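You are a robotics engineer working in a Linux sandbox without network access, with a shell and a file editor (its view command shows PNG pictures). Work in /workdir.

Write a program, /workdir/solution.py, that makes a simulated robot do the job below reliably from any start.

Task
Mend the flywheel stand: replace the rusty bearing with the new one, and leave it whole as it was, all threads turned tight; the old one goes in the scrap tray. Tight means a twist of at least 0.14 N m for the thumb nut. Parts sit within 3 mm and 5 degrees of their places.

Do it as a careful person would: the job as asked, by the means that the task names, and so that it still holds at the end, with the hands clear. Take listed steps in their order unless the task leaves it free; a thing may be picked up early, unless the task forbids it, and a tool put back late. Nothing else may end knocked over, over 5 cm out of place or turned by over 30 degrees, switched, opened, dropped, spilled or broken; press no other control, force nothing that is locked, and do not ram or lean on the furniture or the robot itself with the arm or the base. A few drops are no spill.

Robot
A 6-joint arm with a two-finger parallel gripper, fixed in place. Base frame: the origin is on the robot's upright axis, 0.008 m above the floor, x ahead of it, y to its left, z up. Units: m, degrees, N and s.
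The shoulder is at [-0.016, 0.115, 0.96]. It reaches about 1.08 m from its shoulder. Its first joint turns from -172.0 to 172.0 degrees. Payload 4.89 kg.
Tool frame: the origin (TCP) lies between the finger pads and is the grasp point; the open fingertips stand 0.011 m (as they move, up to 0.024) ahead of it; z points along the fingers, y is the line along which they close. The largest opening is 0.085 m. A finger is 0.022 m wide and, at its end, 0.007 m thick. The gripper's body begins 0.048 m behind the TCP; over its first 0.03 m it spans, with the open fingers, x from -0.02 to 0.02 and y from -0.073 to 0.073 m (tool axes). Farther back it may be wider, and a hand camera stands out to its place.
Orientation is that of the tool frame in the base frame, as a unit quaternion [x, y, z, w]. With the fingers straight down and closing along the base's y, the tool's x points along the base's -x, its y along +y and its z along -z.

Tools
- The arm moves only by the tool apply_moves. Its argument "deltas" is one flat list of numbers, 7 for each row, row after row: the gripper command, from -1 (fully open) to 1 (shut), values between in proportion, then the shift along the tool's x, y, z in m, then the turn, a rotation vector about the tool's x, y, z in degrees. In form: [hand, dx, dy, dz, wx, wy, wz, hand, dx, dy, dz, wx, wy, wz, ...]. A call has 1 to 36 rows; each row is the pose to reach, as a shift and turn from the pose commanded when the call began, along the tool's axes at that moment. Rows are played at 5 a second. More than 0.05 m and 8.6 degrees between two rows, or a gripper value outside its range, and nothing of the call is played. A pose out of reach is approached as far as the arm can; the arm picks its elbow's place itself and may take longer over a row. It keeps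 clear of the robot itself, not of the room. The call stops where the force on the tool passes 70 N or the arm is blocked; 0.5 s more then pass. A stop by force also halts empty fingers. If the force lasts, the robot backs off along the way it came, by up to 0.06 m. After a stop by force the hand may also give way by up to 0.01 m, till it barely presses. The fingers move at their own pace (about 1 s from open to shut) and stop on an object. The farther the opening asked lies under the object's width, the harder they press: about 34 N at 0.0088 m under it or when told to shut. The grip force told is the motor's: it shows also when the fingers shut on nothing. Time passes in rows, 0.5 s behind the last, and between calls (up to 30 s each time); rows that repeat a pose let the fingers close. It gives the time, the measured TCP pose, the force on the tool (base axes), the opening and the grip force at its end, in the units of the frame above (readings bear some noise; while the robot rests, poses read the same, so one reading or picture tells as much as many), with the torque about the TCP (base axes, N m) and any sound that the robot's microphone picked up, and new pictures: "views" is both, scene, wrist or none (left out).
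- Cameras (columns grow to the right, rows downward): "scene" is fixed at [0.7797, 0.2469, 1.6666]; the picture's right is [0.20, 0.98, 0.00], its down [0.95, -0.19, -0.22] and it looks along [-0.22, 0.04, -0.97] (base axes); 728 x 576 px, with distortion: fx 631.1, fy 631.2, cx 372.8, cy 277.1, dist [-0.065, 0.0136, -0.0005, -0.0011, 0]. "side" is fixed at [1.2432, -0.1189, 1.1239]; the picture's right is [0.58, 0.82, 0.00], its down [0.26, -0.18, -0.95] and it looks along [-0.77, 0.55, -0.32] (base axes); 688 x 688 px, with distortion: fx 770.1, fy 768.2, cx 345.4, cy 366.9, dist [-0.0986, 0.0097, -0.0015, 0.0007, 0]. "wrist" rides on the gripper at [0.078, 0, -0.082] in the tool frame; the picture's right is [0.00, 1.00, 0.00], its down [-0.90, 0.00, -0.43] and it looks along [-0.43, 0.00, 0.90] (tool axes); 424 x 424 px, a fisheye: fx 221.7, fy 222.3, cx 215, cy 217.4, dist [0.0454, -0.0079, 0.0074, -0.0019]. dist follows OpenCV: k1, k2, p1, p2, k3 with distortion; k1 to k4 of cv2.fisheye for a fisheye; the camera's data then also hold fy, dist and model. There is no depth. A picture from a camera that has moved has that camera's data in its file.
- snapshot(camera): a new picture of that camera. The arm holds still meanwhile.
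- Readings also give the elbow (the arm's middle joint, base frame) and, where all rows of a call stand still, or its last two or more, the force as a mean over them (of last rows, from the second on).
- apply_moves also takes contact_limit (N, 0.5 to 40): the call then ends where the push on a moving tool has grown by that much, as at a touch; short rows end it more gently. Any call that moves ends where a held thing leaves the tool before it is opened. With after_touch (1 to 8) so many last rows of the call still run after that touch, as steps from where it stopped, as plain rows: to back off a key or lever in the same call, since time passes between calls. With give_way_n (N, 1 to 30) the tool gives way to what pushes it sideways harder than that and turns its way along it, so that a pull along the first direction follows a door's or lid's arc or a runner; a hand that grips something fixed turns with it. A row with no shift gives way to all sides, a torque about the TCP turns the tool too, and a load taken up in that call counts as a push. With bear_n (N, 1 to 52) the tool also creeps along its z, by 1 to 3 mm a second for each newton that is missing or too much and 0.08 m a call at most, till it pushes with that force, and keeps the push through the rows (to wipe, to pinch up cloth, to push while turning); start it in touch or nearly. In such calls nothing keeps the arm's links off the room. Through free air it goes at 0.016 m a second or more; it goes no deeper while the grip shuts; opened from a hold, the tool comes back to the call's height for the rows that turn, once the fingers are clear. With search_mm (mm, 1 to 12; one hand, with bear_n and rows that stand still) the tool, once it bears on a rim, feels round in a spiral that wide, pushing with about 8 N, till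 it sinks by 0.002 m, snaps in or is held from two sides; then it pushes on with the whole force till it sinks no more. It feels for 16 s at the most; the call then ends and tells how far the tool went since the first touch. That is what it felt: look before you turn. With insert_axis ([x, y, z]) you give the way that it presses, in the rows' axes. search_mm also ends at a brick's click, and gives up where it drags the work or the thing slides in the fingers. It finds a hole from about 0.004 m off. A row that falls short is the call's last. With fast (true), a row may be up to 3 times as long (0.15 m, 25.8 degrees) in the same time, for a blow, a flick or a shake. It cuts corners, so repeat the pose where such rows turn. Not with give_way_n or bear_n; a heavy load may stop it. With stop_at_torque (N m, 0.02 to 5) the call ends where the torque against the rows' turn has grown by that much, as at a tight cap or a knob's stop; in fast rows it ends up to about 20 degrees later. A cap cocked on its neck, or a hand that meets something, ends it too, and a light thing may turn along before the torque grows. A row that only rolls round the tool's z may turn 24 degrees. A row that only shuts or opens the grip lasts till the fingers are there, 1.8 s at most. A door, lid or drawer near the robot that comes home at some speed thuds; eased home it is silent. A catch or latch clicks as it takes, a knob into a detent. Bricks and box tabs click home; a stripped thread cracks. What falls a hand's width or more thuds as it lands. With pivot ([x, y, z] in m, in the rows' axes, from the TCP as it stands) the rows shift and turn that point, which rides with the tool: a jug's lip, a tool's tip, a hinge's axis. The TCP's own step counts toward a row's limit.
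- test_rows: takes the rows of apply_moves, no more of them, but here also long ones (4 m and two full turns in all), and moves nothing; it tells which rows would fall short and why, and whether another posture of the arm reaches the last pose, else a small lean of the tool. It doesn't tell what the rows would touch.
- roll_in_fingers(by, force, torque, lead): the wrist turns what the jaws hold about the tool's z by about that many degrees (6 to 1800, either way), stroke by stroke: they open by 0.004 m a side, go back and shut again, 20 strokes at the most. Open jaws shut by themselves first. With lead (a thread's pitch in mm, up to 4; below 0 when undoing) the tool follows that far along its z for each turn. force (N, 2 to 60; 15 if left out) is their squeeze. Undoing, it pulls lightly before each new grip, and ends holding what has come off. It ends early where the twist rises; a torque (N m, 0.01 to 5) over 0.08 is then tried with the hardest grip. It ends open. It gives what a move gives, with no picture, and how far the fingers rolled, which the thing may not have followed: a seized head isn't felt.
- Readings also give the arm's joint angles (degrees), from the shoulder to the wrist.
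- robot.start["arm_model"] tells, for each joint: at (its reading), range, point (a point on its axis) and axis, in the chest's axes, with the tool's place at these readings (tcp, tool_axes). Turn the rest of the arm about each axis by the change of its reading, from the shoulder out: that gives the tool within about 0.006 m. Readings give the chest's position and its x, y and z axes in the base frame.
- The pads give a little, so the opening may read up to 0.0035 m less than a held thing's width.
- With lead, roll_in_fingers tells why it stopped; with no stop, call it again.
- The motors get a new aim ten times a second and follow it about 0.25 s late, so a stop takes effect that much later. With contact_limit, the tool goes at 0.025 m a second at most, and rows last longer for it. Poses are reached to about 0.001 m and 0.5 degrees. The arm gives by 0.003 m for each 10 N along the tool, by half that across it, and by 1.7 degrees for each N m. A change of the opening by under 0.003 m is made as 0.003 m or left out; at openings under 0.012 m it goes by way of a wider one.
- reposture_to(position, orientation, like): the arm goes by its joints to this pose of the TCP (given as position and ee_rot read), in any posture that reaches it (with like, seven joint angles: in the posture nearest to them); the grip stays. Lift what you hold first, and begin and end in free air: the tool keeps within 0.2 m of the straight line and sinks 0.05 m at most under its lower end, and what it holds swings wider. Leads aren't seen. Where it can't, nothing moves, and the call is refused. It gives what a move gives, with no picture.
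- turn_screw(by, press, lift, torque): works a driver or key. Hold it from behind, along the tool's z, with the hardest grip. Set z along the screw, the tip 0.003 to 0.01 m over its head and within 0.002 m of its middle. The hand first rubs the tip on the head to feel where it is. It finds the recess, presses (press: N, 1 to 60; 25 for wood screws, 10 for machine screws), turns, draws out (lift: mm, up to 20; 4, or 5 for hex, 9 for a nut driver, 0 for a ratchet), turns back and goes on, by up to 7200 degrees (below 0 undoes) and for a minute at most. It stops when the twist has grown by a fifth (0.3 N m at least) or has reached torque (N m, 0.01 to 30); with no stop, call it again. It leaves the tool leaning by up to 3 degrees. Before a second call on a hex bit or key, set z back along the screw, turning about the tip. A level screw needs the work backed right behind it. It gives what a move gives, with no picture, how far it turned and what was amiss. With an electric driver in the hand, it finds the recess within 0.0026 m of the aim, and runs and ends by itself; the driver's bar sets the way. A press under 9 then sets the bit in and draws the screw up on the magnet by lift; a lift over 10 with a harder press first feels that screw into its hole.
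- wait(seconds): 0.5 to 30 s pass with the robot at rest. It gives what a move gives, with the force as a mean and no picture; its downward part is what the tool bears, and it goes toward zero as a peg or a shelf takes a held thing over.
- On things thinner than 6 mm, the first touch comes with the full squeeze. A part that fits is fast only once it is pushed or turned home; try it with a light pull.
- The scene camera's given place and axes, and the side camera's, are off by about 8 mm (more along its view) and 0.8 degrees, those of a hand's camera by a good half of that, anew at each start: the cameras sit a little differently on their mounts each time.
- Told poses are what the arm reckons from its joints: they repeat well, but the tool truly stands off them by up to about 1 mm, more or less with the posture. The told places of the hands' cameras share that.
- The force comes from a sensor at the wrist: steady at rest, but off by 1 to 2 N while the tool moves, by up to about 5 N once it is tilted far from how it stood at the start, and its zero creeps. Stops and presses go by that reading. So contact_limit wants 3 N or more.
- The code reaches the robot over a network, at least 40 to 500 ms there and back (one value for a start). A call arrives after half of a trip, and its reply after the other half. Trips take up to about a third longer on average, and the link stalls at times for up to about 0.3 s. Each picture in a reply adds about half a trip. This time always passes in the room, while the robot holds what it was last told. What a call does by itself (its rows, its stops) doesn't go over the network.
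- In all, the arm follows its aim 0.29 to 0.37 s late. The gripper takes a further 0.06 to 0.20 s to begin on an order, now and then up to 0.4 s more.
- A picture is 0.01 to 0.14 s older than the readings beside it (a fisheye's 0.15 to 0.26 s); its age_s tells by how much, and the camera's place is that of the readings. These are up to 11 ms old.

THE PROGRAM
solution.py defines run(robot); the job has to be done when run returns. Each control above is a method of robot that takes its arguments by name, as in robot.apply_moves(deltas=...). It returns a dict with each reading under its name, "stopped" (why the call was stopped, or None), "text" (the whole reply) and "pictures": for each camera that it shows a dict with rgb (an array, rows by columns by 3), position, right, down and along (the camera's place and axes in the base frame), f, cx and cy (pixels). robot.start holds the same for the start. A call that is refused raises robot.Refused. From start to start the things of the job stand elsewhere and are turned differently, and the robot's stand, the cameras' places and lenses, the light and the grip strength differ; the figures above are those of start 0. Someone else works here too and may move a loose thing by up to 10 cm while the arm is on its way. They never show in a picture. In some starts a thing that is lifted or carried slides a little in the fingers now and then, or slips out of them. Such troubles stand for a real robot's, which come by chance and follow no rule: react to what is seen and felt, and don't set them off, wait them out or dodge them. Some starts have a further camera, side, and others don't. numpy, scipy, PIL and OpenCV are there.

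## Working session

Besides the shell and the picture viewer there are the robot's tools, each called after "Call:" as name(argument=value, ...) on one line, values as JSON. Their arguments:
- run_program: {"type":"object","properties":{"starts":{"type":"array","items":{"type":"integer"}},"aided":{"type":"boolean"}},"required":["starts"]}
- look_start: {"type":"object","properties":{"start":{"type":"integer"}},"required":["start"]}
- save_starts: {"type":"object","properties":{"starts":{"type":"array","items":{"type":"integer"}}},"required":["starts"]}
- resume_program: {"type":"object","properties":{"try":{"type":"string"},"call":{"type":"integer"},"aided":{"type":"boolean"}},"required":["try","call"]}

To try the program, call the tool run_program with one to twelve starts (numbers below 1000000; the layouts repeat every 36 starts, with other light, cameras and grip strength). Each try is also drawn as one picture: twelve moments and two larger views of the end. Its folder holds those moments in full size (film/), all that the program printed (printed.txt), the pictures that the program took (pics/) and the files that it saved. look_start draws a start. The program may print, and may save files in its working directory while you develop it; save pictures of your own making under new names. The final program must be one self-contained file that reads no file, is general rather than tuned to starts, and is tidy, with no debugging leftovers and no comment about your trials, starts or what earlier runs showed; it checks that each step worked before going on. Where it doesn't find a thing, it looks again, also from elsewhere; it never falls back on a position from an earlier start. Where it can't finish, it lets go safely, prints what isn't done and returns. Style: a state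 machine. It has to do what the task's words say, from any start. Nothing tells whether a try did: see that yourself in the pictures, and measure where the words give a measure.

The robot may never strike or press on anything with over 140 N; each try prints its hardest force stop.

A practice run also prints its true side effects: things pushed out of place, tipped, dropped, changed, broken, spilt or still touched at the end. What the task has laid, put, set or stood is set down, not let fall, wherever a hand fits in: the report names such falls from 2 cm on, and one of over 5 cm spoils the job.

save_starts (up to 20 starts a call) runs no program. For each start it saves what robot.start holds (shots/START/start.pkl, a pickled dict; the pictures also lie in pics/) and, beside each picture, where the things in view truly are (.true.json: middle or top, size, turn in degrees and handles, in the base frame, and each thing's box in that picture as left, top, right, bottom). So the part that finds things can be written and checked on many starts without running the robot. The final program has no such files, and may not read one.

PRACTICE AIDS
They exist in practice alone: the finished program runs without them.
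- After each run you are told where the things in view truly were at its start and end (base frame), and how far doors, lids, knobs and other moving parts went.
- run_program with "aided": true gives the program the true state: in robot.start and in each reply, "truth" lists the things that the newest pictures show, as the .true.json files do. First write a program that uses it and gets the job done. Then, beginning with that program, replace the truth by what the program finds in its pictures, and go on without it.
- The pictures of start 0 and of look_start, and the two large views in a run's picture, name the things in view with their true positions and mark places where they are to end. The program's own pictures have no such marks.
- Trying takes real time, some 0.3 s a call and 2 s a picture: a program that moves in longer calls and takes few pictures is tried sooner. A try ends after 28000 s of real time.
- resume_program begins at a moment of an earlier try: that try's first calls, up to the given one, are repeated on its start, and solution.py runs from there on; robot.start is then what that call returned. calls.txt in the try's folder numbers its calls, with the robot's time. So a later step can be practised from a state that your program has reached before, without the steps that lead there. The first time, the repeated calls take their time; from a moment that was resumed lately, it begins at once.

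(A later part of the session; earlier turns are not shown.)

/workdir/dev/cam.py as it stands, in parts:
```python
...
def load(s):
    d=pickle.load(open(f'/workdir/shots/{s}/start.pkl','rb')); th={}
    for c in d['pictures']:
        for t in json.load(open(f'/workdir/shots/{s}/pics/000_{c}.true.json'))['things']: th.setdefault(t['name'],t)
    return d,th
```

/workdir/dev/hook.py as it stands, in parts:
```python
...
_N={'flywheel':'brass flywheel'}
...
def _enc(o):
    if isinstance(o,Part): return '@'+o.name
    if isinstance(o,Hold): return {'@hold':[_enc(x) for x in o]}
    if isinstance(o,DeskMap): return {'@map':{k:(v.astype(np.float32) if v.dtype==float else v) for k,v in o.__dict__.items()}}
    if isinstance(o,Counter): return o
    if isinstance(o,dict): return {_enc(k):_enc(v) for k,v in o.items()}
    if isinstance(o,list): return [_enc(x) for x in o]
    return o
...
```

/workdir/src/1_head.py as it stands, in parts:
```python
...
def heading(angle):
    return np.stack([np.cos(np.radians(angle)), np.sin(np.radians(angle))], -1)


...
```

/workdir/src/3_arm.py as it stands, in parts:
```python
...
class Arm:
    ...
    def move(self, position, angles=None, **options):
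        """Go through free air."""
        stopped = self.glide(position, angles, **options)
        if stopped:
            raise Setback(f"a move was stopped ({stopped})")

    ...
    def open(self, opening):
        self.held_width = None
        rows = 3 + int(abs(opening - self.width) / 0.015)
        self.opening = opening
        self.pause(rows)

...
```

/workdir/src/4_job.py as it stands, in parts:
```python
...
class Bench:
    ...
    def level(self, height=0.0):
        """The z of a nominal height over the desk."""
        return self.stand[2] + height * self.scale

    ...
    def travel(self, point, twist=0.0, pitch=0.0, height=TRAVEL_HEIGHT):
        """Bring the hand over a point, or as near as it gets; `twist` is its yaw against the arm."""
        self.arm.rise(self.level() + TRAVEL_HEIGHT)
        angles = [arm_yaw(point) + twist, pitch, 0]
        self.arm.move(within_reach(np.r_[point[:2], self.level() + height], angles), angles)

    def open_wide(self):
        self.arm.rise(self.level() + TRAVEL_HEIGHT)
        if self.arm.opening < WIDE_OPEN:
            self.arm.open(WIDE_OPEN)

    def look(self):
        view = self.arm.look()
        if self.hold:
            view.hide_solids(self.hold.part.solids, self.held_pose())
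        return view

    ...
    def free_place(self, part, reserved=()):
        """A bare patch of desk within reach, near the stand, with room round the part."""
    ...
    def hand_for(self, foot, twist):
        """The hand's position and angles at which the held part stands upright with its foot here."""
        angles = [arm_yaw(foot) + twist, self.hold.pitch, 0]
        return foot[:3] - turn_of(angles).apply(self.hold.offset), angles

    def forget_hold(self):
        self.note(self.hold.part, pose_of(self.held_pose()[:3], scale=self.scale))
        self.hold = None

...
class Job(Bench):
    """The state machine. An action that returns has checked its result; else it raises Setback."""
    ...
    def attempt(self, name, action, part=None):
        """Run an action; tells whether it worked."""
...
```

```bash
cd /workdir && for f in dev/build.sh dev/hook.py dev/drop.py dev/drops.json dev/ed.py dev/sh.sh dev/sum.py dev/rp.py dev/lg.py; do echo "=== $f"; cat $f; done; ls dev runs | cut -c1-200
```

```text
=== dev/build.sh
#!/bin/bash
# build.sh final | dev [resume-state] [extra.py]
cd /workdir
cat src/1_head.py src/2_vision.py src/3_arm.py src/4_job.py > solution.py
if [ "$1" != final ]; then cat dev/hook.py >> solution.py; echo "RESUME='${2:+/workdir/$2}'" >> solution.py; [ -n "$3" ] && cat $3 >> solution.py; fi
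python -c "import solution" && wc -l solution.py
=== dev/hook.py


# ======== development hook ========
import pickle as _pk, time as _tm, traceback as _tb, os as _os
np.set_printoptions(precision=4, suppress=True, linewidth=200)
class _Rec:
    def __init__(s, robot):
        s.r=robot; s.start=robot.start; s.Refused=robot.Refused; s.log=[('start',{},robot.start)]; s.truth={}; s.f=open('dev.txt','w'); s.n=0; s.eat(robot.start); s.t0=_tm.time()
    def say(s,*a): print(*a,file=s.f,flush=True)
    def eat(s,rep):
        for t in rep.get('truth') or []:
            o=s.truth.get(t['name']); s.truth[t['name']]=t
            if o and 'centre' in t and t['name'] in ('flywheel stand base','scrap tray') and apart(t['centre'],o['centre'])>0.0015: s.say('!! moved',t['name'],o['centre'],t['centre'],o['yaw'],t['yaw'])
    def __getattr__(s,name):
        def call(**k):
            try: rep=getattr(s.r,name)(**k)
            except s.Refused as e: s.say('!! refused',name,e); raise
            s.n+=1; s.log.append((name,k,rep)); s.eat(rep); d=k.get('deltas'); o={a:b for a,b in k.items() if a!='deltas'}
            if 'position' in rep:
                e=(Rotation.from_quat(rep['ee_rot'])*TURN_OVER).as_euler('ZYX',degrees=True).round(1)
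                s.say(' ',s.n,'t%.0f'%rep['clock'],'mv%d'%(len(d)//7) if d else name,o or '',(np.array(rep['position'])*1000).round(1),e,'j6',rep['joint angles'][-1],'F',rep.get('mean force',rep['force']),'Tz',rep['torque'][2],'w%.1f'%(rep['gripper_width']*1000),rep['grasp_force'],rep.get('fingers rolled',''),(rep['stopped'] or '').replace('the force on the tool changed by as much as was asked','TOUCH').split('; the commanded')[0][:110])
                if rep.get('heard'): s.say('!! heard',rep['heard'])
            else: s.say(' ',s.n,name,o)
            return rep
        return call
_N={'flywheel':'brass flywheel'}
def _tr(rec,name):
    t=rec.truth.get(_N.get(name,name))
    return None if t is None else (np.array([*t['centre'][:2],t['foot_top_z'][0]]),t['yaw'],t['tilt'])
def _err(rec,name,pose):
    t=_tr(rec,name)
    return '' if t is None else 'ERR %s mm true yaw %s tilt %s'%(((pose[:3]-t[0])*1000).round(1),t[1],t[2])
def _wrap(cls,name,after):
    f=getattr(cls,name)
    def g(self,*a,**k):
        r=f(self,*a,**k); after(self,r,*a,**k); return r
    setattr(cls,name,g)
_wrap(Bench,'locate_stand',lambda j,r,*a,**k:j.robot.say('# stand',j.stand,_err(j.robot,'flywheel stand base',j.stand)))
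_wrap(Bench,'locate',lambda j,r,p,*a,**k:p in j.loose and j.robot.say('# locate',p.name,j.loose[p],r,_err(j.robot,p.name,j.loose[p])))
for _n in ('remember_hold','check_hold'): _wrap(Bench,_n,lambda j,r,*a,**k:j.robot.say('# held',j.hold.part.name,(j.hold.offset*1000).round(1),'pitch %.1f'%j.hold.pitch,_last[-1] if len(_last)>1 else '',_err(j.robot,j.hold.part.name,j.held_pose())))
_conf=Bench.confirm
def _c(j,n,sol,pose):
    try: _conf(j,n,sol,pose)
    finally: j.robot.say('# again',n,'q %.2f'%_last[0].quality,((_last[0].pose-pose)[:3]*1000).round(1))
Bench.confirm=_c
_fs=face_shift
def face_shift(a,b):
    r=_fs(a,b); _last.append(r); return r
_wrap(Arm,'wring',lambda j,r,*a,**k:j.robot.say('# wring %.1f -> %.2f'%(a[1],r)))
_wrap(Bench,'feel',lambda j,r,*a,**k:j.robot.say('# feel %.1f'%(r*1000)))
_wrap(Bench,'spot_tray',lambda j,r,*a,**k:r is not None and j.robot.say('# tray',r,(0.082*r[6]*np.array([1+r[7],1-r[7]])-0.006).round(3),j.robot.truth.get('scrap')))
0 and _wrap(Bench,'locate_tray',lambda j,r,*a,**k:j.robot.say('# tray',j.tray,(0.082*j.tray[6]*np.array([1+j.tray[7],1-j.tray[7]])-0.006).round(3),'q %.2f'%_last[0].quality,j.robot.truth.get('scrap')))
_last=[None]; _fit=fit
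def fit(*a,**k):
    _last[0]=_fit(*a,**k); return _last[0]
_step=Job.step
def _s(self,name):
    r=self.robot; r.say('==',name,'call',r.n,'real %.0f'%(_tm.time()-r.t0))
    d={k:v for k,v in self.__dict__.items() if k not in('robot','arm')}; _pk.dump((name,_enc(d),{k:v for k,v in self.arm.__dict__.items() if k in('mount','opening','held_width')}),open('state%d.pkl'%r.n,'wb'))
    return _step(self,name)
Job.step=_s
_P={p.name:p for p in (OLD,NEW,WHEEL,NUT)}
def _enc(o):
    if isinstance(o,Part): return '@'+o.name
    if isinstance(o,Hold): return {'@hold':[_enc(x) for x in o]}
    if isinstance(o,DeskMap): return {'@map':{k:(v.astype(np.float32) if v.dtype==float else v) for k,v in o.__dict__.items()}}
    if isinstance(o,Counter): return o
    if isinstance(o,dict): return {_enc(k):_enc(v) for k,v in o.items()}
    if isinstance(o,list): return [_enc(x) for x in o]
    return o
def _dec(o):
    if isinstance(o,str) and o[:1]=='@': return _P[o[1:]]
    if isinstance(o,Counter): return o
    if isinstance(o,dict):
        if '@hold' in o: return Hold(*_dec(o['@hold']))
        if '@map' in o: m=DeskMap.__new__(DeskMap); m.__dict__.update(o['@map']); return m
        return {_dec(k):_dec(v) for k,v in o.items()}
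    if isinstance(o,list): return [_dec(x) for x in o]
    return o
import builtins as _b, zlib as _z
_open=open
class _Z:
    def __init__(s,n): s.n=n
    def write(s,b): s.b=getattr(s,'b',b'')+bytes(b); _open(s.n,'wb').write(_z.compress(s.b,1))
def run(robot):
    rec=_Rec(robot)
    globals()['print']=lambda *a,**k:(_b.print(*a,**k),'file' in k or rec.say('!!',*a))
    job=Job(rec)
    try:
        if RESUME:
            name,d,a=_pk.load(open(RESUME,'rb')); job.__dict__.update(_dec(d)); job.arm.__dict__.update(a); job.setbacks=Counter(); rec.n=int(RESUME.split('state')[-1][:-4])
            rec.start=dict(rec.start,pictures={'scene':0,'wrist':0})
            job.STATES={name:Job.STATES[name],**Job.STATES}
        EXTRA(job,rec)
    except Exception: print(_tb.format_exc()[-900:])
    finally:
        try: rec.snapshot(camera='wrist')
        except Exception: pass
        for n in ('flywheel stand base','new bearing','brass flywheel','thumb nut','rusty bearing','scrap tray'): rec.say('# end',n,_tr(rec,n))
        rec.say('# real %.0f'%(_tm.time()-rec.t0),'mount',job.arm.mount)
        for _,_,r in rec.log:
            for p in (r.get('pictures') or {}).values():
                if isinstance(p,dict) and p['rgb'].ndim==3: p['rgb']=cv2.imencode('.png',np.asarray(p['rgb']))[1].ravel()
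        _pk.dump(rec.log,open('log.pkl','wb'))
def EXTRA(job,rec): job.run()
=== dev/drop.py
def EXTRA(job,rec):
    import json
    part=job.hold.part; arm=job.arm
    for d,ang in json.load(open('/workdir/dev/drops.json')):
        p=job.stand[:2]+d/1000*heading(job.stand[3]+ang)
        job.travel(p); arm.open(arm.width+0.006); job.forget_hold(); job.open_wide()
        for tw in (0,100,-100):
            job.travel(p,tw); job.look()
        t=rec.truth.get(_N.get(part.name,part.name))
        print('drop',d,ang,'call',rec.n,((np.array(t['centre'])-job.stand[:3])*1000).round(),'tilt',t['tilt'])
        _pk.dump(('withdraw',_enc({k:v for k,v in job.__dict__.items() if k not in('robot','arm','STATES')}),{k:v for k,v in arm.__dict__.items() if k in('mount','opening','held_width')}),open('state%d.pkl'%rec.n,'wb'))
        if not any(job.attempt('f',Job.fetch,part) for _ in range(TRIES)): return
        if abs(job.hold.pitch)>2: job.attempt('f',Job.fetch,part)
TRIES=1
=== dev/drops.json
[[130,180],[140,170],[125,200],[0,0],[50,180],[33,180]]
=== dev/ed.py
import glob
def sub(a,b,n=1):
    hits=[f for f in sorted(glob.glob('/workdir/src/*.py'))+['/workdir/dev/hook.py'] if a in open(f).read()]
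    assert len(hits)==1,(hits,a); s=open(hits[0]).read(); assert n==0 or s.count(a)==n,(s.count(a),a); open(hits[0],'w').write(s.replace(a,b))
def span(a,b,new):
    hits=[f for f in sorted(glob.glob('/workdir/src/*.py')) if a in open(f).read()]
    assert len(hits)==1,(hits,a); s=open(hits[0]).read(); assert s.count(a)==1,a; i=s.index(a); j=s.index(b,i+1); open(hits[0],'w').write(s[:i]+new+s[j:])
=== dev/sh.sh
#!/bin/bash
# sh.sh run from to : compact log lines between two call numbers
awk -v a=$2 -v b=$3 '/^  [0-9]/{n=$1} n>=a&&n<=b' /workdir/runs/$1/dev.txt | sed -E "s/ t[0-9]+ / /; s/\{'contact_limit': ([0-9.]+)\}/cl\1/; s/\{'views': 'wrist'\}/LOOK/; s/stopped in row/r/; s/ +/ /g; s/, /,/g" | cut -c1-${4:-140}
=== dev/sum.py
# sum.py glob : what happened in runs, judged by the logged truth
import sys,glob,pickle,re,numpy as np
for d in sorted(glob.glob('/workdir/runs/'+sys.argv[1]),key=lambda d:(d.split('_')[0],int(d.split('start')[-1]))):
    L=pickle.load(open(d+'/log.pkl','rb')); T={}; T0={}; ev=[]; seen={}
    for i,(n,k,r) in enumerate(L):
        for t in r.get('truth') or []:
            if t['name'] not in ('flywheel stand base','new bearing','brass flywheel','thumb nut','rusty bearing','scrap tray'): continue
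            o=T.get(t['name']); T0.setdefault(t['name'],t)
            if o and np.hypot(*(np.array(t['centre'])-o['centre'])[:2])>0.004 and not any(x[2].get('grasp_force',0)>10 and np.hypot(*(np.array(x[2]['position'])-o['centre'])[:2])<0.03 for x in L[seen[t['name']]:i+1]):
                ev.append('%s moved %s @%d-%d'%(t['name'],((np.array(t['centre'])-o['centre'])*1000).round(),seen[t['name']],i))
            T[t['name']]=t; seen[t['name']]=i
    s=''
    if 'flywheel stand base' in T:
        b=np.array(T['flywheel stand base']['centre'])
        for n in ('new bearing','brass flywheel','thumb nut'):
            if n in T: s+=' %s%s/%s'%(n.split()[1][0],((np.array(T[n]['centre'])-b)*1000).round().astype(int),T[n]['tilt'])
        s+=' yaw%+.0f'%((T['brass flywheel']['yaw']-T['flywheel stand base']['yaw']+180)%360-180)+' nut%+.0f'%((T['thumb nut']['yaw']-T['flywheel stand base']['yaw']+180)%360-180)
        if 'rusty bearing' in T and 'scrap tray' in T: s+=' old%s'%((np.array(T['rusty bearing']['centre'])-T['scrap tray']['centre'])*1000).round().astype(int)
    txt=open(d+'/dev.txt').read()
    print(d.split('/')[-1],'DONE' if '!! Done' in txt else 'FAIL',re.sub(r'\[ +','[',re.sub(' +',' ',s)),'search%d'%txt.count('search_mm'),'minq',min(re.findall(r'# again .* q (\S+)',txt),default=''),*ev[:3],*re.findall(r'!! heard (.*)',txt))
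=== dev/rp.py
import sys,glob,re,pickle,time; sys.path.insert(0,'/workdir/dev')
from lg import loadlog
exec(''.join(open(f).read() for f in sorted(glob.glob('/workdir/src/*.py')))+open('/workdir/dev/hook.py').read())
np.set_printoptions(precision=1,suppress=True,linewidth=170)
class Fake:
    def __init__(s,r): s.start=r
    def apply_moves(s,**k): return s.start
def arm_at(r,m):
    a=Arm(Fake(r)); a.mount=m; return a
def last_state(d):
    f=max(glob.glob(d+'/state*.pkl'),key=lambda f:int(f.split('state')[-1][:-4])); n,j,a=pickle.load(open(f,'rb')); return _dec(j),a
def events(d,tag):
    n=0
    for l in open(d+'/dev.txt'):
        if re.match(r'  \d+ ',l): n=int(l.split()[0])
        elif l.startswith(tag): yield n,l
def part_in(l): return [p for p in (OLD,NEW,WHEEL,NUT) if p.name in l][0]
def true_pose(r,part,s):
    for t in r.get('truth') or []:
        if t['name']==_N.get(part.name,part.name): return pose_of([*t['centre'][:2],t['centre'][2]-part.height*s/2],scale=s),t['tilt']
    return None,None
def overlay(v,solids,pose,half=50,out=400,label=''):
    c=v.project(place(pose,np.array([0,0,solids[-1].high/2]))).round().astype(int); k=out/(2*half)
    im=cv2.warpAffine(v.rgb[...,::-1],np.array([[k,0,-k*(c[0]-half)],[0,k,-k*(c[1]-half)]],float),(out,out),flags=cv2.INTER_CUBIC); im=((im.clip(0,255)/255)**0.6*255).astype(np.uint8)
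    for p in v.project(place(pose,silhouette(v,solids,pose)[0])):
        cv2.circle(im,tuple(np.rint((p-c+half)*k).astype(int)),1,(0,255,0) if v.shows(p[None,None])[0,0] else (255,0,0),-1)
    cv2.putText(im,label,(3,14),0,0.5,(0,255,255),1); return im
def sheet(ims,n):
    ims=list(ims)
    while len(ims)%n: ims.append(ims[0]*0)
    cv2.imwrite('/workdir/v/a.jpg',np.vstack([np.hstack(ims[i:i+n]) for i in range(0,len(ims),n)]))
PARTS=_P; dec=_dec; NAMES=_N
=== dev/lg.py
import pickle,cv2,numpy as np,sys,glob
def loadlog(d):
    L=pickle.load(open(d+'/log.pkl','rb'))
    for _,_,r in L:
        for p in (r.get('pictures') or {}).values():
            if isinstance(p,dict) and p['rgb'].ndim==1: p['rgb']=cv2.imdecode(p['rgb'],1)
    return L
if __name__=='__main__':
    # lg.py run from to [cam] [crop]
    d=glob.glob('/workdir/runs/'+sys.argv[1])[0]; L=loadlog(d); a,b=int(sys.argv[2]),int(sys.argv[3]); crop='crop' in sys.argv; ims=[]
    for i,(n,k,r) in enumerate(L):
        if a<=i<=b:
            for c,p in (r.get('pictures') or {}).items():
                im=p['rgb'][...,::-1]
                if crop and c=='wrist': im=im[110:350,95:335]
                im=cv2.resize(((im/255.)**0.7*255).astype(np.uint8),(400,400)); cv2.putText(im,str(i),(3,16),0,0.6,(0,255,255),2); ims.append(im)
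    ims=ims[:12]; n=min(4,len(ims))
    while len(ims)%n: ims.append(ims[0]*0)
    cv2.imwrite('/workdir/v/a.jpg',np.vstack([np.hstack(ims[i:i+n]) for i in range(0,len(ims),n)]))
dev:
build.sh
cal.pkl
cam.py
drop.py
drops.json
e1.py
e2.py
e3.py
e4.py
e5.py
e6.py
e7.py
e8.py
e9.py
ed.py
exlib.py
fresh.pkl
hook.py
lg.py
mont.py
pairs.pkl
rp.py
sh.sh
sum.py
t1.py
t10.py
t2.py
t3.py
t4.py
t5.py
t6.py
t7.py
t8.py
t9.py
tr.py
v1.py
x.py

runs:
003_start9
004_start9
005_start9
006_start9
007_start9
008_start9
009_start9
010_start9
011_start0
011_start1
011_start14
011_start16
011_start18
011_start21
011_start23
011_start29
011_start3
011_start30
011_start32
011_start8
012_start9
013_start9
014_start0
014_start1
014_start14
014_start16
014_start23
014_start8
015_start8
016_start10
016_start2
016_start4
016_start5
016_start6
016_start7
017_start11
017_start12
017_start13
017_start15
017_start17
017_start19
017_start20
017_start22
017_start23
017_start24
017_start25
017_start26
018_start22
019_start22
```

View /workdir/start0/pics/000_side.png

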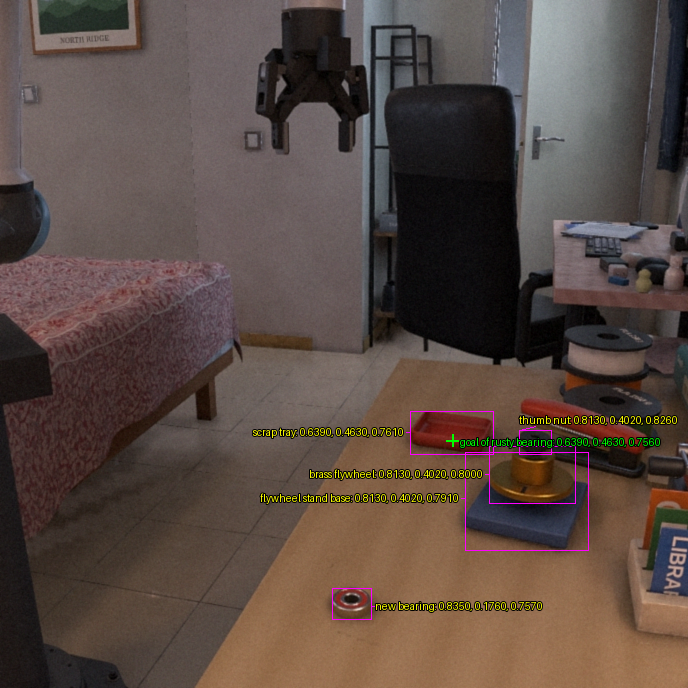

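View /workdir/start0/pics/000_wrist.png

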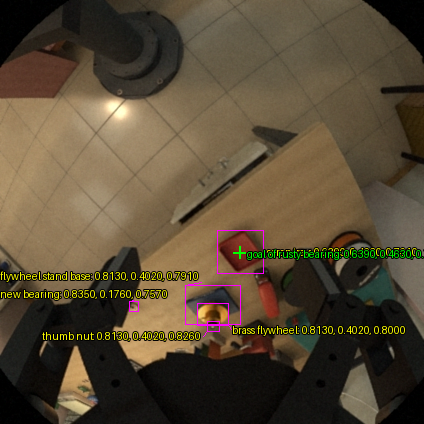

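```bash
cd /workdir && dev/build.sh final && cp -r src src_v2
```

```text
1238 solution.py
```

Call:
run_program(starts=[5,11,23])

```text
start 5: the program ran to its end; ended at 760 s after 258 calls; force stops 0; side effects: none; picture: runs/020_start5/film.png
truly, at the start (base frame, m): flywheel stand base middle [0.546, 0.634, 0.806], turned -27.0 degrees; new bearing middle [0.716, 0.601, 0.771], turned -120.0 degrees; brass flywheel middle [0.546, 0.634, 0.816], turned -27.0 degrees; thumb nut middle [0.546, 0.634, 0.843], turned 23.0 degrees; scrap top [0.407, 0.704, 0.77], turned -62.0 degrees; scrap tray middle [0.407, 0.704, 0.775], turned -62.0 degrees
truly, at the end (base frame, m): 
truly, parts that move: pencil sharpener crank turns from 0 (shut) to 360 (open) degrees: 0 at the start, 0 to 0 on the way, 0 at the end; stapler arm turns from 0 (shut) to 9 (open) degrees: -0 at the start, -0 to -0 on the way, -0 at the end; pencil clamp slides from 0 (shut) to 20 (open) mm: 20 at the start, 20 to 20 on the way, 20 at the end; calculator zero key slides from 0 (shut) to 2 (open) mm: -0 at the start, -0 to -0 on the way, -0 at the end; calculator one key slides from 0 (shut) to 2 (open) mm: -0 at the start, -0 to -0 on the way, -0 at the end
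Done: the new bearing is in, the nut is tight, the old bearing lies in the tray.

start 11: the program ran to its end; ended at 818 s after 288 calls; force stops 0; side effects: none; picture: runs/020_start11/film.png
truly, at the start (base frame, m): flywheel stand base middle [0.608, 0.592, 0.802], turned -44.0 degrees; new bearing middle [0.772, 0.584, 0.765], turned 153.0 degrees; brass flywheel middle [0.608, 0.592, 0.811], turned -44.0 degrees; thumb nut middle [0.608, 0.592, 0.839], turned -159.0 degrees; scrap top [0.468, 0.691, 0.764], turned -56.0 degrees; scrap tray middle [0.468, 0.691, 0.77], turned -56.0 degrees
truly, at the end (base frame, m): flywheel stand base middle [0.607, 0.592, 0.802], turned -44.0 degrees; new bearing middle [0.607, 0.593, 0.797], turned 159.0 degrees; brass flywheel middle [0.607, 0.593, 0.811], turned -44.0 degrees; thumb nut middle [0.607, 0.592, 0.837], turned 172.0 degrees; rusty bearing middle [0.468, 0.691, 0.769], turned 41.0 degrees; scrap top [0.468, 0.691, 0.764], turned -56.0 degrees; stapler arm middle [0.623, 0.769, 0.8], turned to -0.0 degrees (shut 0.0, open 9.0); scrap tray middle [0.468, 0.691, 0.77], turned -56.0 degrees; stapler middle [0.621, 0.769, 0.776], turned 37.0 degrees; pencil sharpener crank middle [0.784, 0.752, 0.831], turned to 0.0 degrees (shut 0.0, open 360.0); expired gym card middle [0.85, 0.702, 0.81], turned 57.0 degrees; pencil clamp middle [0.821, 0.793, 0.868], slid to 0.02 (shut 0.0, open 0.02); filament spool middle [0.572, 0.849, 0.781], turned 7.0 degrees; expired bus card middle [0.879, 0.684, 0.81], turned 57.0 degrees; plywood offcut middle [0.714, 0.828, 0.763], turned 42.0 degrees; card rack middle [0.877, 0.685, 0.776], turned -33.0 degrees
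truly, parts that move: stapler arm turns from 0 (shut) to 9 (open) degrees: -0 at the start, -0 to -0 on the way, -0 at the end; pencil sharpener crank turns from 0 (shut) to 360 (open) degrees: 0 at the start, 0 to 0 on the way, 0 at the end; filament printer start button slides from 0 (shut) to 2 (open) mm: -0 at the start, -0 to -0 on the way, -0 at the end; filament printer switch turns from -11 (shut) to 11 (open) degrees: -11 at the start, -11 to -11 on the way, -11 at the end; pencil clamp slides from 0 (shut) to 20 (open) mm: 20 at the start, 20 to 20 on the way, 20 at the end; battery test button slides from 0 (shut) to 2 (open) mm: -0 at the start, -0 to -0 on the way, -0 at the end
measure the stand: what was felt of the stand disagrees with its pictures
Done: the new bearing is in, the nut is tight, the old bearing lies in the tray.

start 23: the program ran to its end; ended at 756 s after 259 calls; force stops 0; side effects: none; picture: runs/020_start23/film.png
truly, at the start (base frame, m): flywheel stand base middle [0.733, 0.568, 0.807], turned -29.0 degrees; new bearing middle [0.896, 0.595, 0.771], turned -100.0 degrees; brass flywheel middle [0.733, 0.568, 0.817], turned -29.0 degrees; thumb nut middle [0.733, 0.568, 0.843], turned 114.0 degrees; scrap top [0.591, 0.66, 0.77], turned -21.0 degrees
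truly, at the end (base frame, m): 
truly, parts that move: pencil sharpener crank turns from 0 (shut) to 360 (open) degrees: 0 at the start, 0 to 0 on the way, 0 at the end; stapler arm turns from 0 (shut) to 9 (open) degrees: -0 at the start, -0 to -0 on the way, -0 at the end; pencil clamp slides from 0 (shut) to 20 (open) mm: 20 at the start, 20 to 20 on the way, 20 at the end
Done: the new bearing is in, the nut is tight, the old bearing lies in the tray.
```

View /workdir/runs/020_start23/film.png

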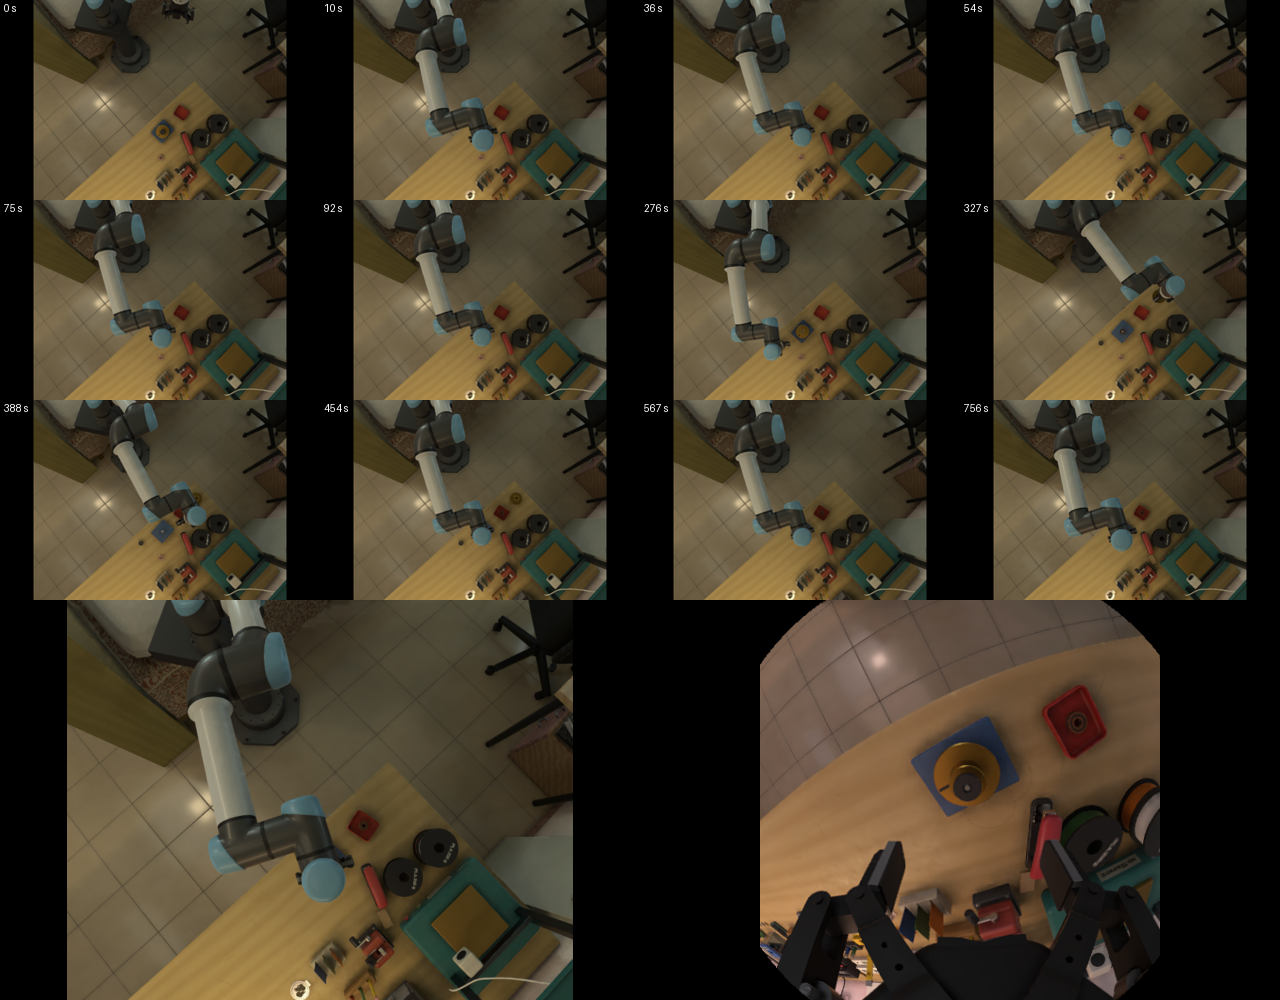

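```bash
cd /workdir && for d in runs/01[1-7]_*; do grep -n -B4 -A1 "slipped\|slid\|left the tool" $d/dev.txt 2>/dev/null | sed -E "s/\{'contact_limit': ([0-9.]+)\}/cl\1/; s/\{'views': 'wrist'\}/LOOK/; s/stopped in row/r/; s/ +/ /g; s/, /,/g; s/ j6 .* Tz [-0-9.]+//" | cut -c1-170 | sed "s|^|$(basename $d) |"; done | head -90
```

```text
014_start16 81- 69 t325 mv9 cl5 [885.2 221.3 832.9] [ 6. -0.2 0.1] w51.1 0.0 
014_start16 82- 70 t327 mv6 [885.2 221.2 832.9] [ 6. -0.2 0.1] w38.9 34.9 
014_start16 83- 71 t329 mv2 LOOK [885.2 221.2 832.9] [ 6. -0.2 0.1] w38.9 35.2 
014_start16 84-# held flywheel [ 0.5 -0. -33.6] pitch -0.2 seen-hold [ 0.8 0.2 -1.1 0.7] q 0.78 ERR [-0.2 0.3 -0.7] mm true yaw -81.0 tilt 0
014_start16 85: 72 t332 mv15 cl30 [885.6 221.3 875.7] [ 6. -0.2 0.1] w26.5 0.2 r 12: the held thing left the tool
014_start16 86:!! take off the flywheel: a part slipped out of the fingers
014_start16 87-== take off the flywheel call 72 real 348
014_start16 --
014_start16 101- 85 t352 mv2 LOOK [885.8 221.2 833.4] [ 6. -0.1 -0. ] w38.9 34.4 
014_start16 102-# held flywheel [ -0.2 0. -33.9] pitch -0.1 seen-hold [-0.6 0.3 -0.8 -4.4] q 0.83 ERR [-0.3 0.2 0.5] mm true yaw -80.0 tilt 0
014_start16 103-== park the flywheel call 85 real 365
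014_start16 104- 86 t354 mv6 [886.3 221.5 902.7] [ 6. -0.1 0.1] w38.9 34.7 
014_start16 105: 87 t356 mv6 [943.9 55.4 902.9] [-5. 0.1 -0.1] w26.8 0.1 r 6: the held thing left the tool
014_start16 106-!! heard thud
014_start16 107:!! park the flywheel: a part slipped out of the fingers
014_start16 108-== take off the flywheel call 87 real 369
017_start13 222- 182 t552 mv10 [349.6 800.8 899. ] [60.7 0.1 0.2] w41.2 40.5 
017_start13 223- 183 t553 mv2 LOOK [349.3 800.8 898.8] [60.7 0.1 0.2] w41.2 39.6 
017_start13 224-# stand [ 0.3492 0.8023 0.7642 163.7015 0. 0. 0.9954 0. ] ERR [0.2 0.3 0.2] mm true yaw -16.0 tilt 0
017_start13 225- 184 t554 mv2 LOOK [349.3 800.8 898.8] [60.7 0.1 0.2] w41.2 39.9 
017_start13 226:!! put on the flywheel: the flywheel has slid in the fingers
017_start13 227-== fetch the flywheel call 184 real 489
017_start15 156- 128 t463 mv6 [789.8 435.5 784.8] [21.6 -0.1 -0.2] w30.0 39.2 
017_start15 157- 129 t465 mv2 LOOK [789.8 435.5 784.8] [21.6 -0.1 -0.2] w30.0 39.1 
017_start15 158-# held new bearing [ 0.2 -0. -24.8] pitch -0.1 ERR [0.1 0.5 1. ] mm true yaw 100.0 tilt 0
017_start15 159-== put on the bearing call 129 real 405
017_start15 160: 130 t467 mv10 [790. 435.5 854.6] [21.6 -0.2 -0.2] w17.6 0.1 r 7: the held thing left the tool
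017_start15 161:!! put on the bearing: a part slipped out of the fingers
017_start15 162-== fetch the new bearing call 130 real 406
017_start24 122- 101 t371 mv2 cl8 [271. 835.4 838.6] [66.7 0.4 0.1] w43.5 0.0 
017_start24 123- 102 t372 mv1 cl8 [271.3 835.5 835. ] [66.8 -0.3 0.2] w43.5 0.0 
017_start24 124- 103 t374 mv5 cl5 [271.1 835. 821.6] [66.8 -0.2 0.1] w43.5 0.0 
017_start24 125- 104 t376 mv6 [271.5 834.8 821.9] [66.9 -0.3 0.2] w30.3 45.2 
017_start24 126: 105 t380 mv16 cl30 [271.3 835.8 882.1] [66.7 -0.3 0.2] w18.4 0.1 r 16: the held thing left the tool
017_start24 127:!! pull the old bearing: a part slipped out of the fingers
017_start24 128-== pull the old bearing call 105 real 313
017_start24 --
017_start24 242- 200 t551 mv2 LOOK [480.6 793.8 798.9] [53.3 -0.2 0.2] w40.1 45.2 
017_start24 243-# held flywheel [ -0.4 -0. -33.8] pitch -0.2 -0.0005 ERR [0.3 0.6 0.1] mm true yaw -13.0 tilt 0
017_start24 244-== put on the flywheel call 200 real 441
017_start24 245- 201 t554 mv9 [481.5 793.6 899.5] [53.3 -0.1 0.2] w40.1 44.5 
017_start24 246: 202 t556 mv7 [319.7 826.5 900.3] [63.3 -0.1 -0.1] w28.9 0.1 r 6: the held thing left the tool
017_start24 247-!! heard thud
017_start24 248:!! put on the flywheel: a part slipped out of the fingers
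017_start24 249-== fetch the flywheel call 202 real 445
017_start26 265- 213 t577 mv12 [162.4 794.8 898.8] [73. -0.1 -0.2] w28.5 35.4 
017_start26 266- 214 t579 mv2 LOOK [162.3 794.8 898.8] [73.2 -0.2 -0.1] w28.5 35.4 
017_start26 267-# stand [0.163 0.7944 0.763 9.5578 0. 0. 0.952 0. ] ERR [-0. 0.4 0. ] mm true yaw 10.0 tilt 0
017_start26 268- 215 t580 mv2 LOOK [162.3 794.8 898.8] [73.2 -0.2 -0.1] w28.5 35.5 
017_start26 269:!! put on the nut: the thumb nut has slid in the fingers
017_start26 270-== fetch the nut call 215 real 466
```

```bash
cd /workdir && cat > dev/drop.py <<'EOF'
def EXTRA(job,rec):
    import json
    part=job.hold.part; arm=job.arm
    for d,ang,h in json.load(open('/workdir/dev/drops.json')):
        p=job.stand[:2]+d/1000*heading(job.stand[3]+ang) if d>=0 else job.free_place(part)[:2]
        job.travel(p); arm.move(*job.hand_for(np.r_[p,job.level()+h/1000],0)); arm.open(arm.width+0.006); job.forget_hold(); job.open_wide()
        for tw in (0,):
            job.travel(p,tw); job.look()
        t=rec.truth.get(_N.get(part.name,part.name))
        print('drop',d,ang,h,'call',rec.n,((np.array(t['centre'])-np.r_[p,job.level()])*1000).round(),'tilt',t['tilt'])
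        _pk.dump(('withdraw',_enc({k:v for k,v in job.__dict__.items() if k not in('robot','arm','STATES')}),{k:v for k,v in arm.__dict__.items() if k in('mount','opening','held_width')}),open('state%d.pkl'%rec.n,'wb'))
        if t['tilt']>STOP: 
            for tw in (0,100,-100):
                job.travel(np.array(t['centre']),tw); job.look()
            return
        if not any(job.attempt('f',Job.fetch,part) for _ in range(TRIES)): return
        if abs(job.hold.pitch)>2: job.attempt('f',Job.fetch,part)
TRIES=1; STOP=8
EOF
echo '[[-1,0,30],[-1,0,45],[-1,0,60],[-1,0,70],[-1,0,80],[-1,0,90],[-1,0,95],[-1,0,100],[-1,0,105]]' > dev/drops.json; dev/build.sh dev runs/017_start22/state213.pkl dev/drop.py; grep '!!' runs/019_start22/dev.txt | head -5 | cut -c1-150
```

```text
1362 solution.py
!! heard thud
!! heard thud, thud
!! drop 130 180 call 224 [ -72. -318. -658.] tilt 131
!! f: the thumb nut cannot be made out
```

Call:
resume_program(try="017_start22", call=213, aided=true)

```text
start 22: the program ran to its end; ended at 671 s after 36 calls; force stops 0; side effects: none; picture: runs/021_start22/film.png
truly, at the start (base frame, m): flywheel stand base middle [0.752, 0.484, 0.803], turned -89.0 degrees; new bearing middle [0.786, 0.271, 0.768], turned 67.0 degrees; brass flywheel middle [0.752, 0.484, 0.813], turned -89.0 degrees; thumb nut middle [0.752, 0.484, 0.839], turned -133.0 degrees; scrap top [0.526, 0.571, 0.767], turned -34.0 degrees
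truly, at the end (base frame, m): flywheel stand base middle [0.752, 0.484, 0.803], turned -89.0 degrees; brass flywheel middle [0.752, 0.484, 0.813], turned -90.0 degrees; thumb nut middle [0.631, 0.514, 0.778], turned -39.0 degrees; rusty bearing middle [0.527, 0.573, 0.772], turned -150.0 degrees; scrap top [0.526, 0.571, 0.767], turned -34.0 degrees; stapler arm middle [0.689, 0.627, 0.804], turned to -0.0 degrees (shut 0.0, open 9.0); scrap tray middle [0.526, 0.571, 0.773], turned -34.0 degrees; stapler middle [0.688, 0.626, 0.779], turned 28.0 degrees; filament spool middle [0.652, 0.713, 0.783], turned -2.0 degrees; pencil sharpener crank middle [0.845, 0.584, 0.833], turned to 0.0 degrees (shut 0.0, open 360.0); plywood offcut middle [0.788, 0.669, 0.766], turned 33.0 degrees; filament printer switch middle [0.776, 0.73, 0.797], turned to -11.0 degrees (shut -11.0, open 11.0); pencil clamp middle [0.889, 0.618, 0.871], slid to 0.02 (shut 0.0, open 0.02); expired gym card middle [0.902, 0.525, 0.815], turned 48.0 degrees; filament printer start button middle [0.736, 0.768, 0.797], slid to -0.0 (shut 0.0, open 0.002); expired bus card middle [0.925, 0.503, 0.815], turned 48.0 degrees
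truly, parts that move: pencil sharpener crank turns from 0 (shut) to 360 (open) degrees: 0 at the start, 0 to 0 on the way, 0 at the end; stapler arm turns from 0 (shut) to 9 (open) degrees: -0 at the start, -0 to -0 on the way, -0 at the end; pencil clamp slides from 0 (shut) to 20 (open) mm: 20 at the start, 20 to 20 on the way, 20 at the end; filament printer switch turns from -11 (shut) to 11 (open) degrees: -11 at the start, -11 to -11 on the way, -11 at the end; filament printer start button slides from 0 (shut) to 2 (open) mm: -0 at the start, -0 to -0 on the way, -0 at the end; pens drawer slides from 0 (shut) to 404 (open) mm: 0 at the start, 0 to 0 on the way, 0 at the end
drop -1 0 30 call 221 [-1. -2.  7.] tilt 0
drop -1 0 45 call 241 [14. 18. 14.] tilt 90
```

```bash
cd /workdir && python dev/lg.py 021_start22 27 36 crop; dev/sh.sh 021_start22 234 242
```

```text
 234 mv10 [616. 493.5 898.6] [31.2 0.1 -0.1] j6 0.1 F [0.8,0.5,-0.5] Tz 0.0 w28.8 42.4 
 235 mv1 [617.3 495.3 898.5] [31.2 0.1 -0.1] j6 0.1 F [0.6,-0.1,-0.7] Tz 0.0 w28.8 42.7 
 236 mv2 [617.3 497. 835.7] [31.2 0.1 -0.1] j6 0.2 F [0.0,0.5,0.3] Tz 0.01 w28.8 42.9 
 237 mv3 [617.2 497. 835.7] [31.2 0.1 -0.1] j6 0.2 F [-0.25,0.47,0.25] Tz 0.01 w34.9 0.0 
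 238 mv6 [616.9 496.6 898.7] [31.2 0.1 -0.1] j6 0.2 F [0.2,0.5,-0.3] Tz -0.01 w34.9 0.1 
 239 mv6 [616.9 496.6 898.6] [31.2 0.1 -0.1] j6 0.2 F [0.4,0.36,-0.1] Tz -0.02 w84.8 0.0 
 240 mv1 [617.8 495.8 898.6] [31.2 0.3 -0. ] j6 0.2 F [-0.3,0.4,-0.4] Tz -0.02 w84.8 0.2 
 241 mv2 LOOK [617.8 495.8 898.6] [31.2 0.1 -0.1] j6 0.2 F [-0.19,0.42,-0.39] Tz -0.01 w84.8 0.1 
!! drop -1 0 45 call 241 [14. 18. 14.] tilt 90
 242 mv1 [629.6 513.8 898.5] [32.2 0.1 -0.1] j6 -0.1 F [0.2,0.0,-0.6] Tz 0.02 w84.8 0.1 
```

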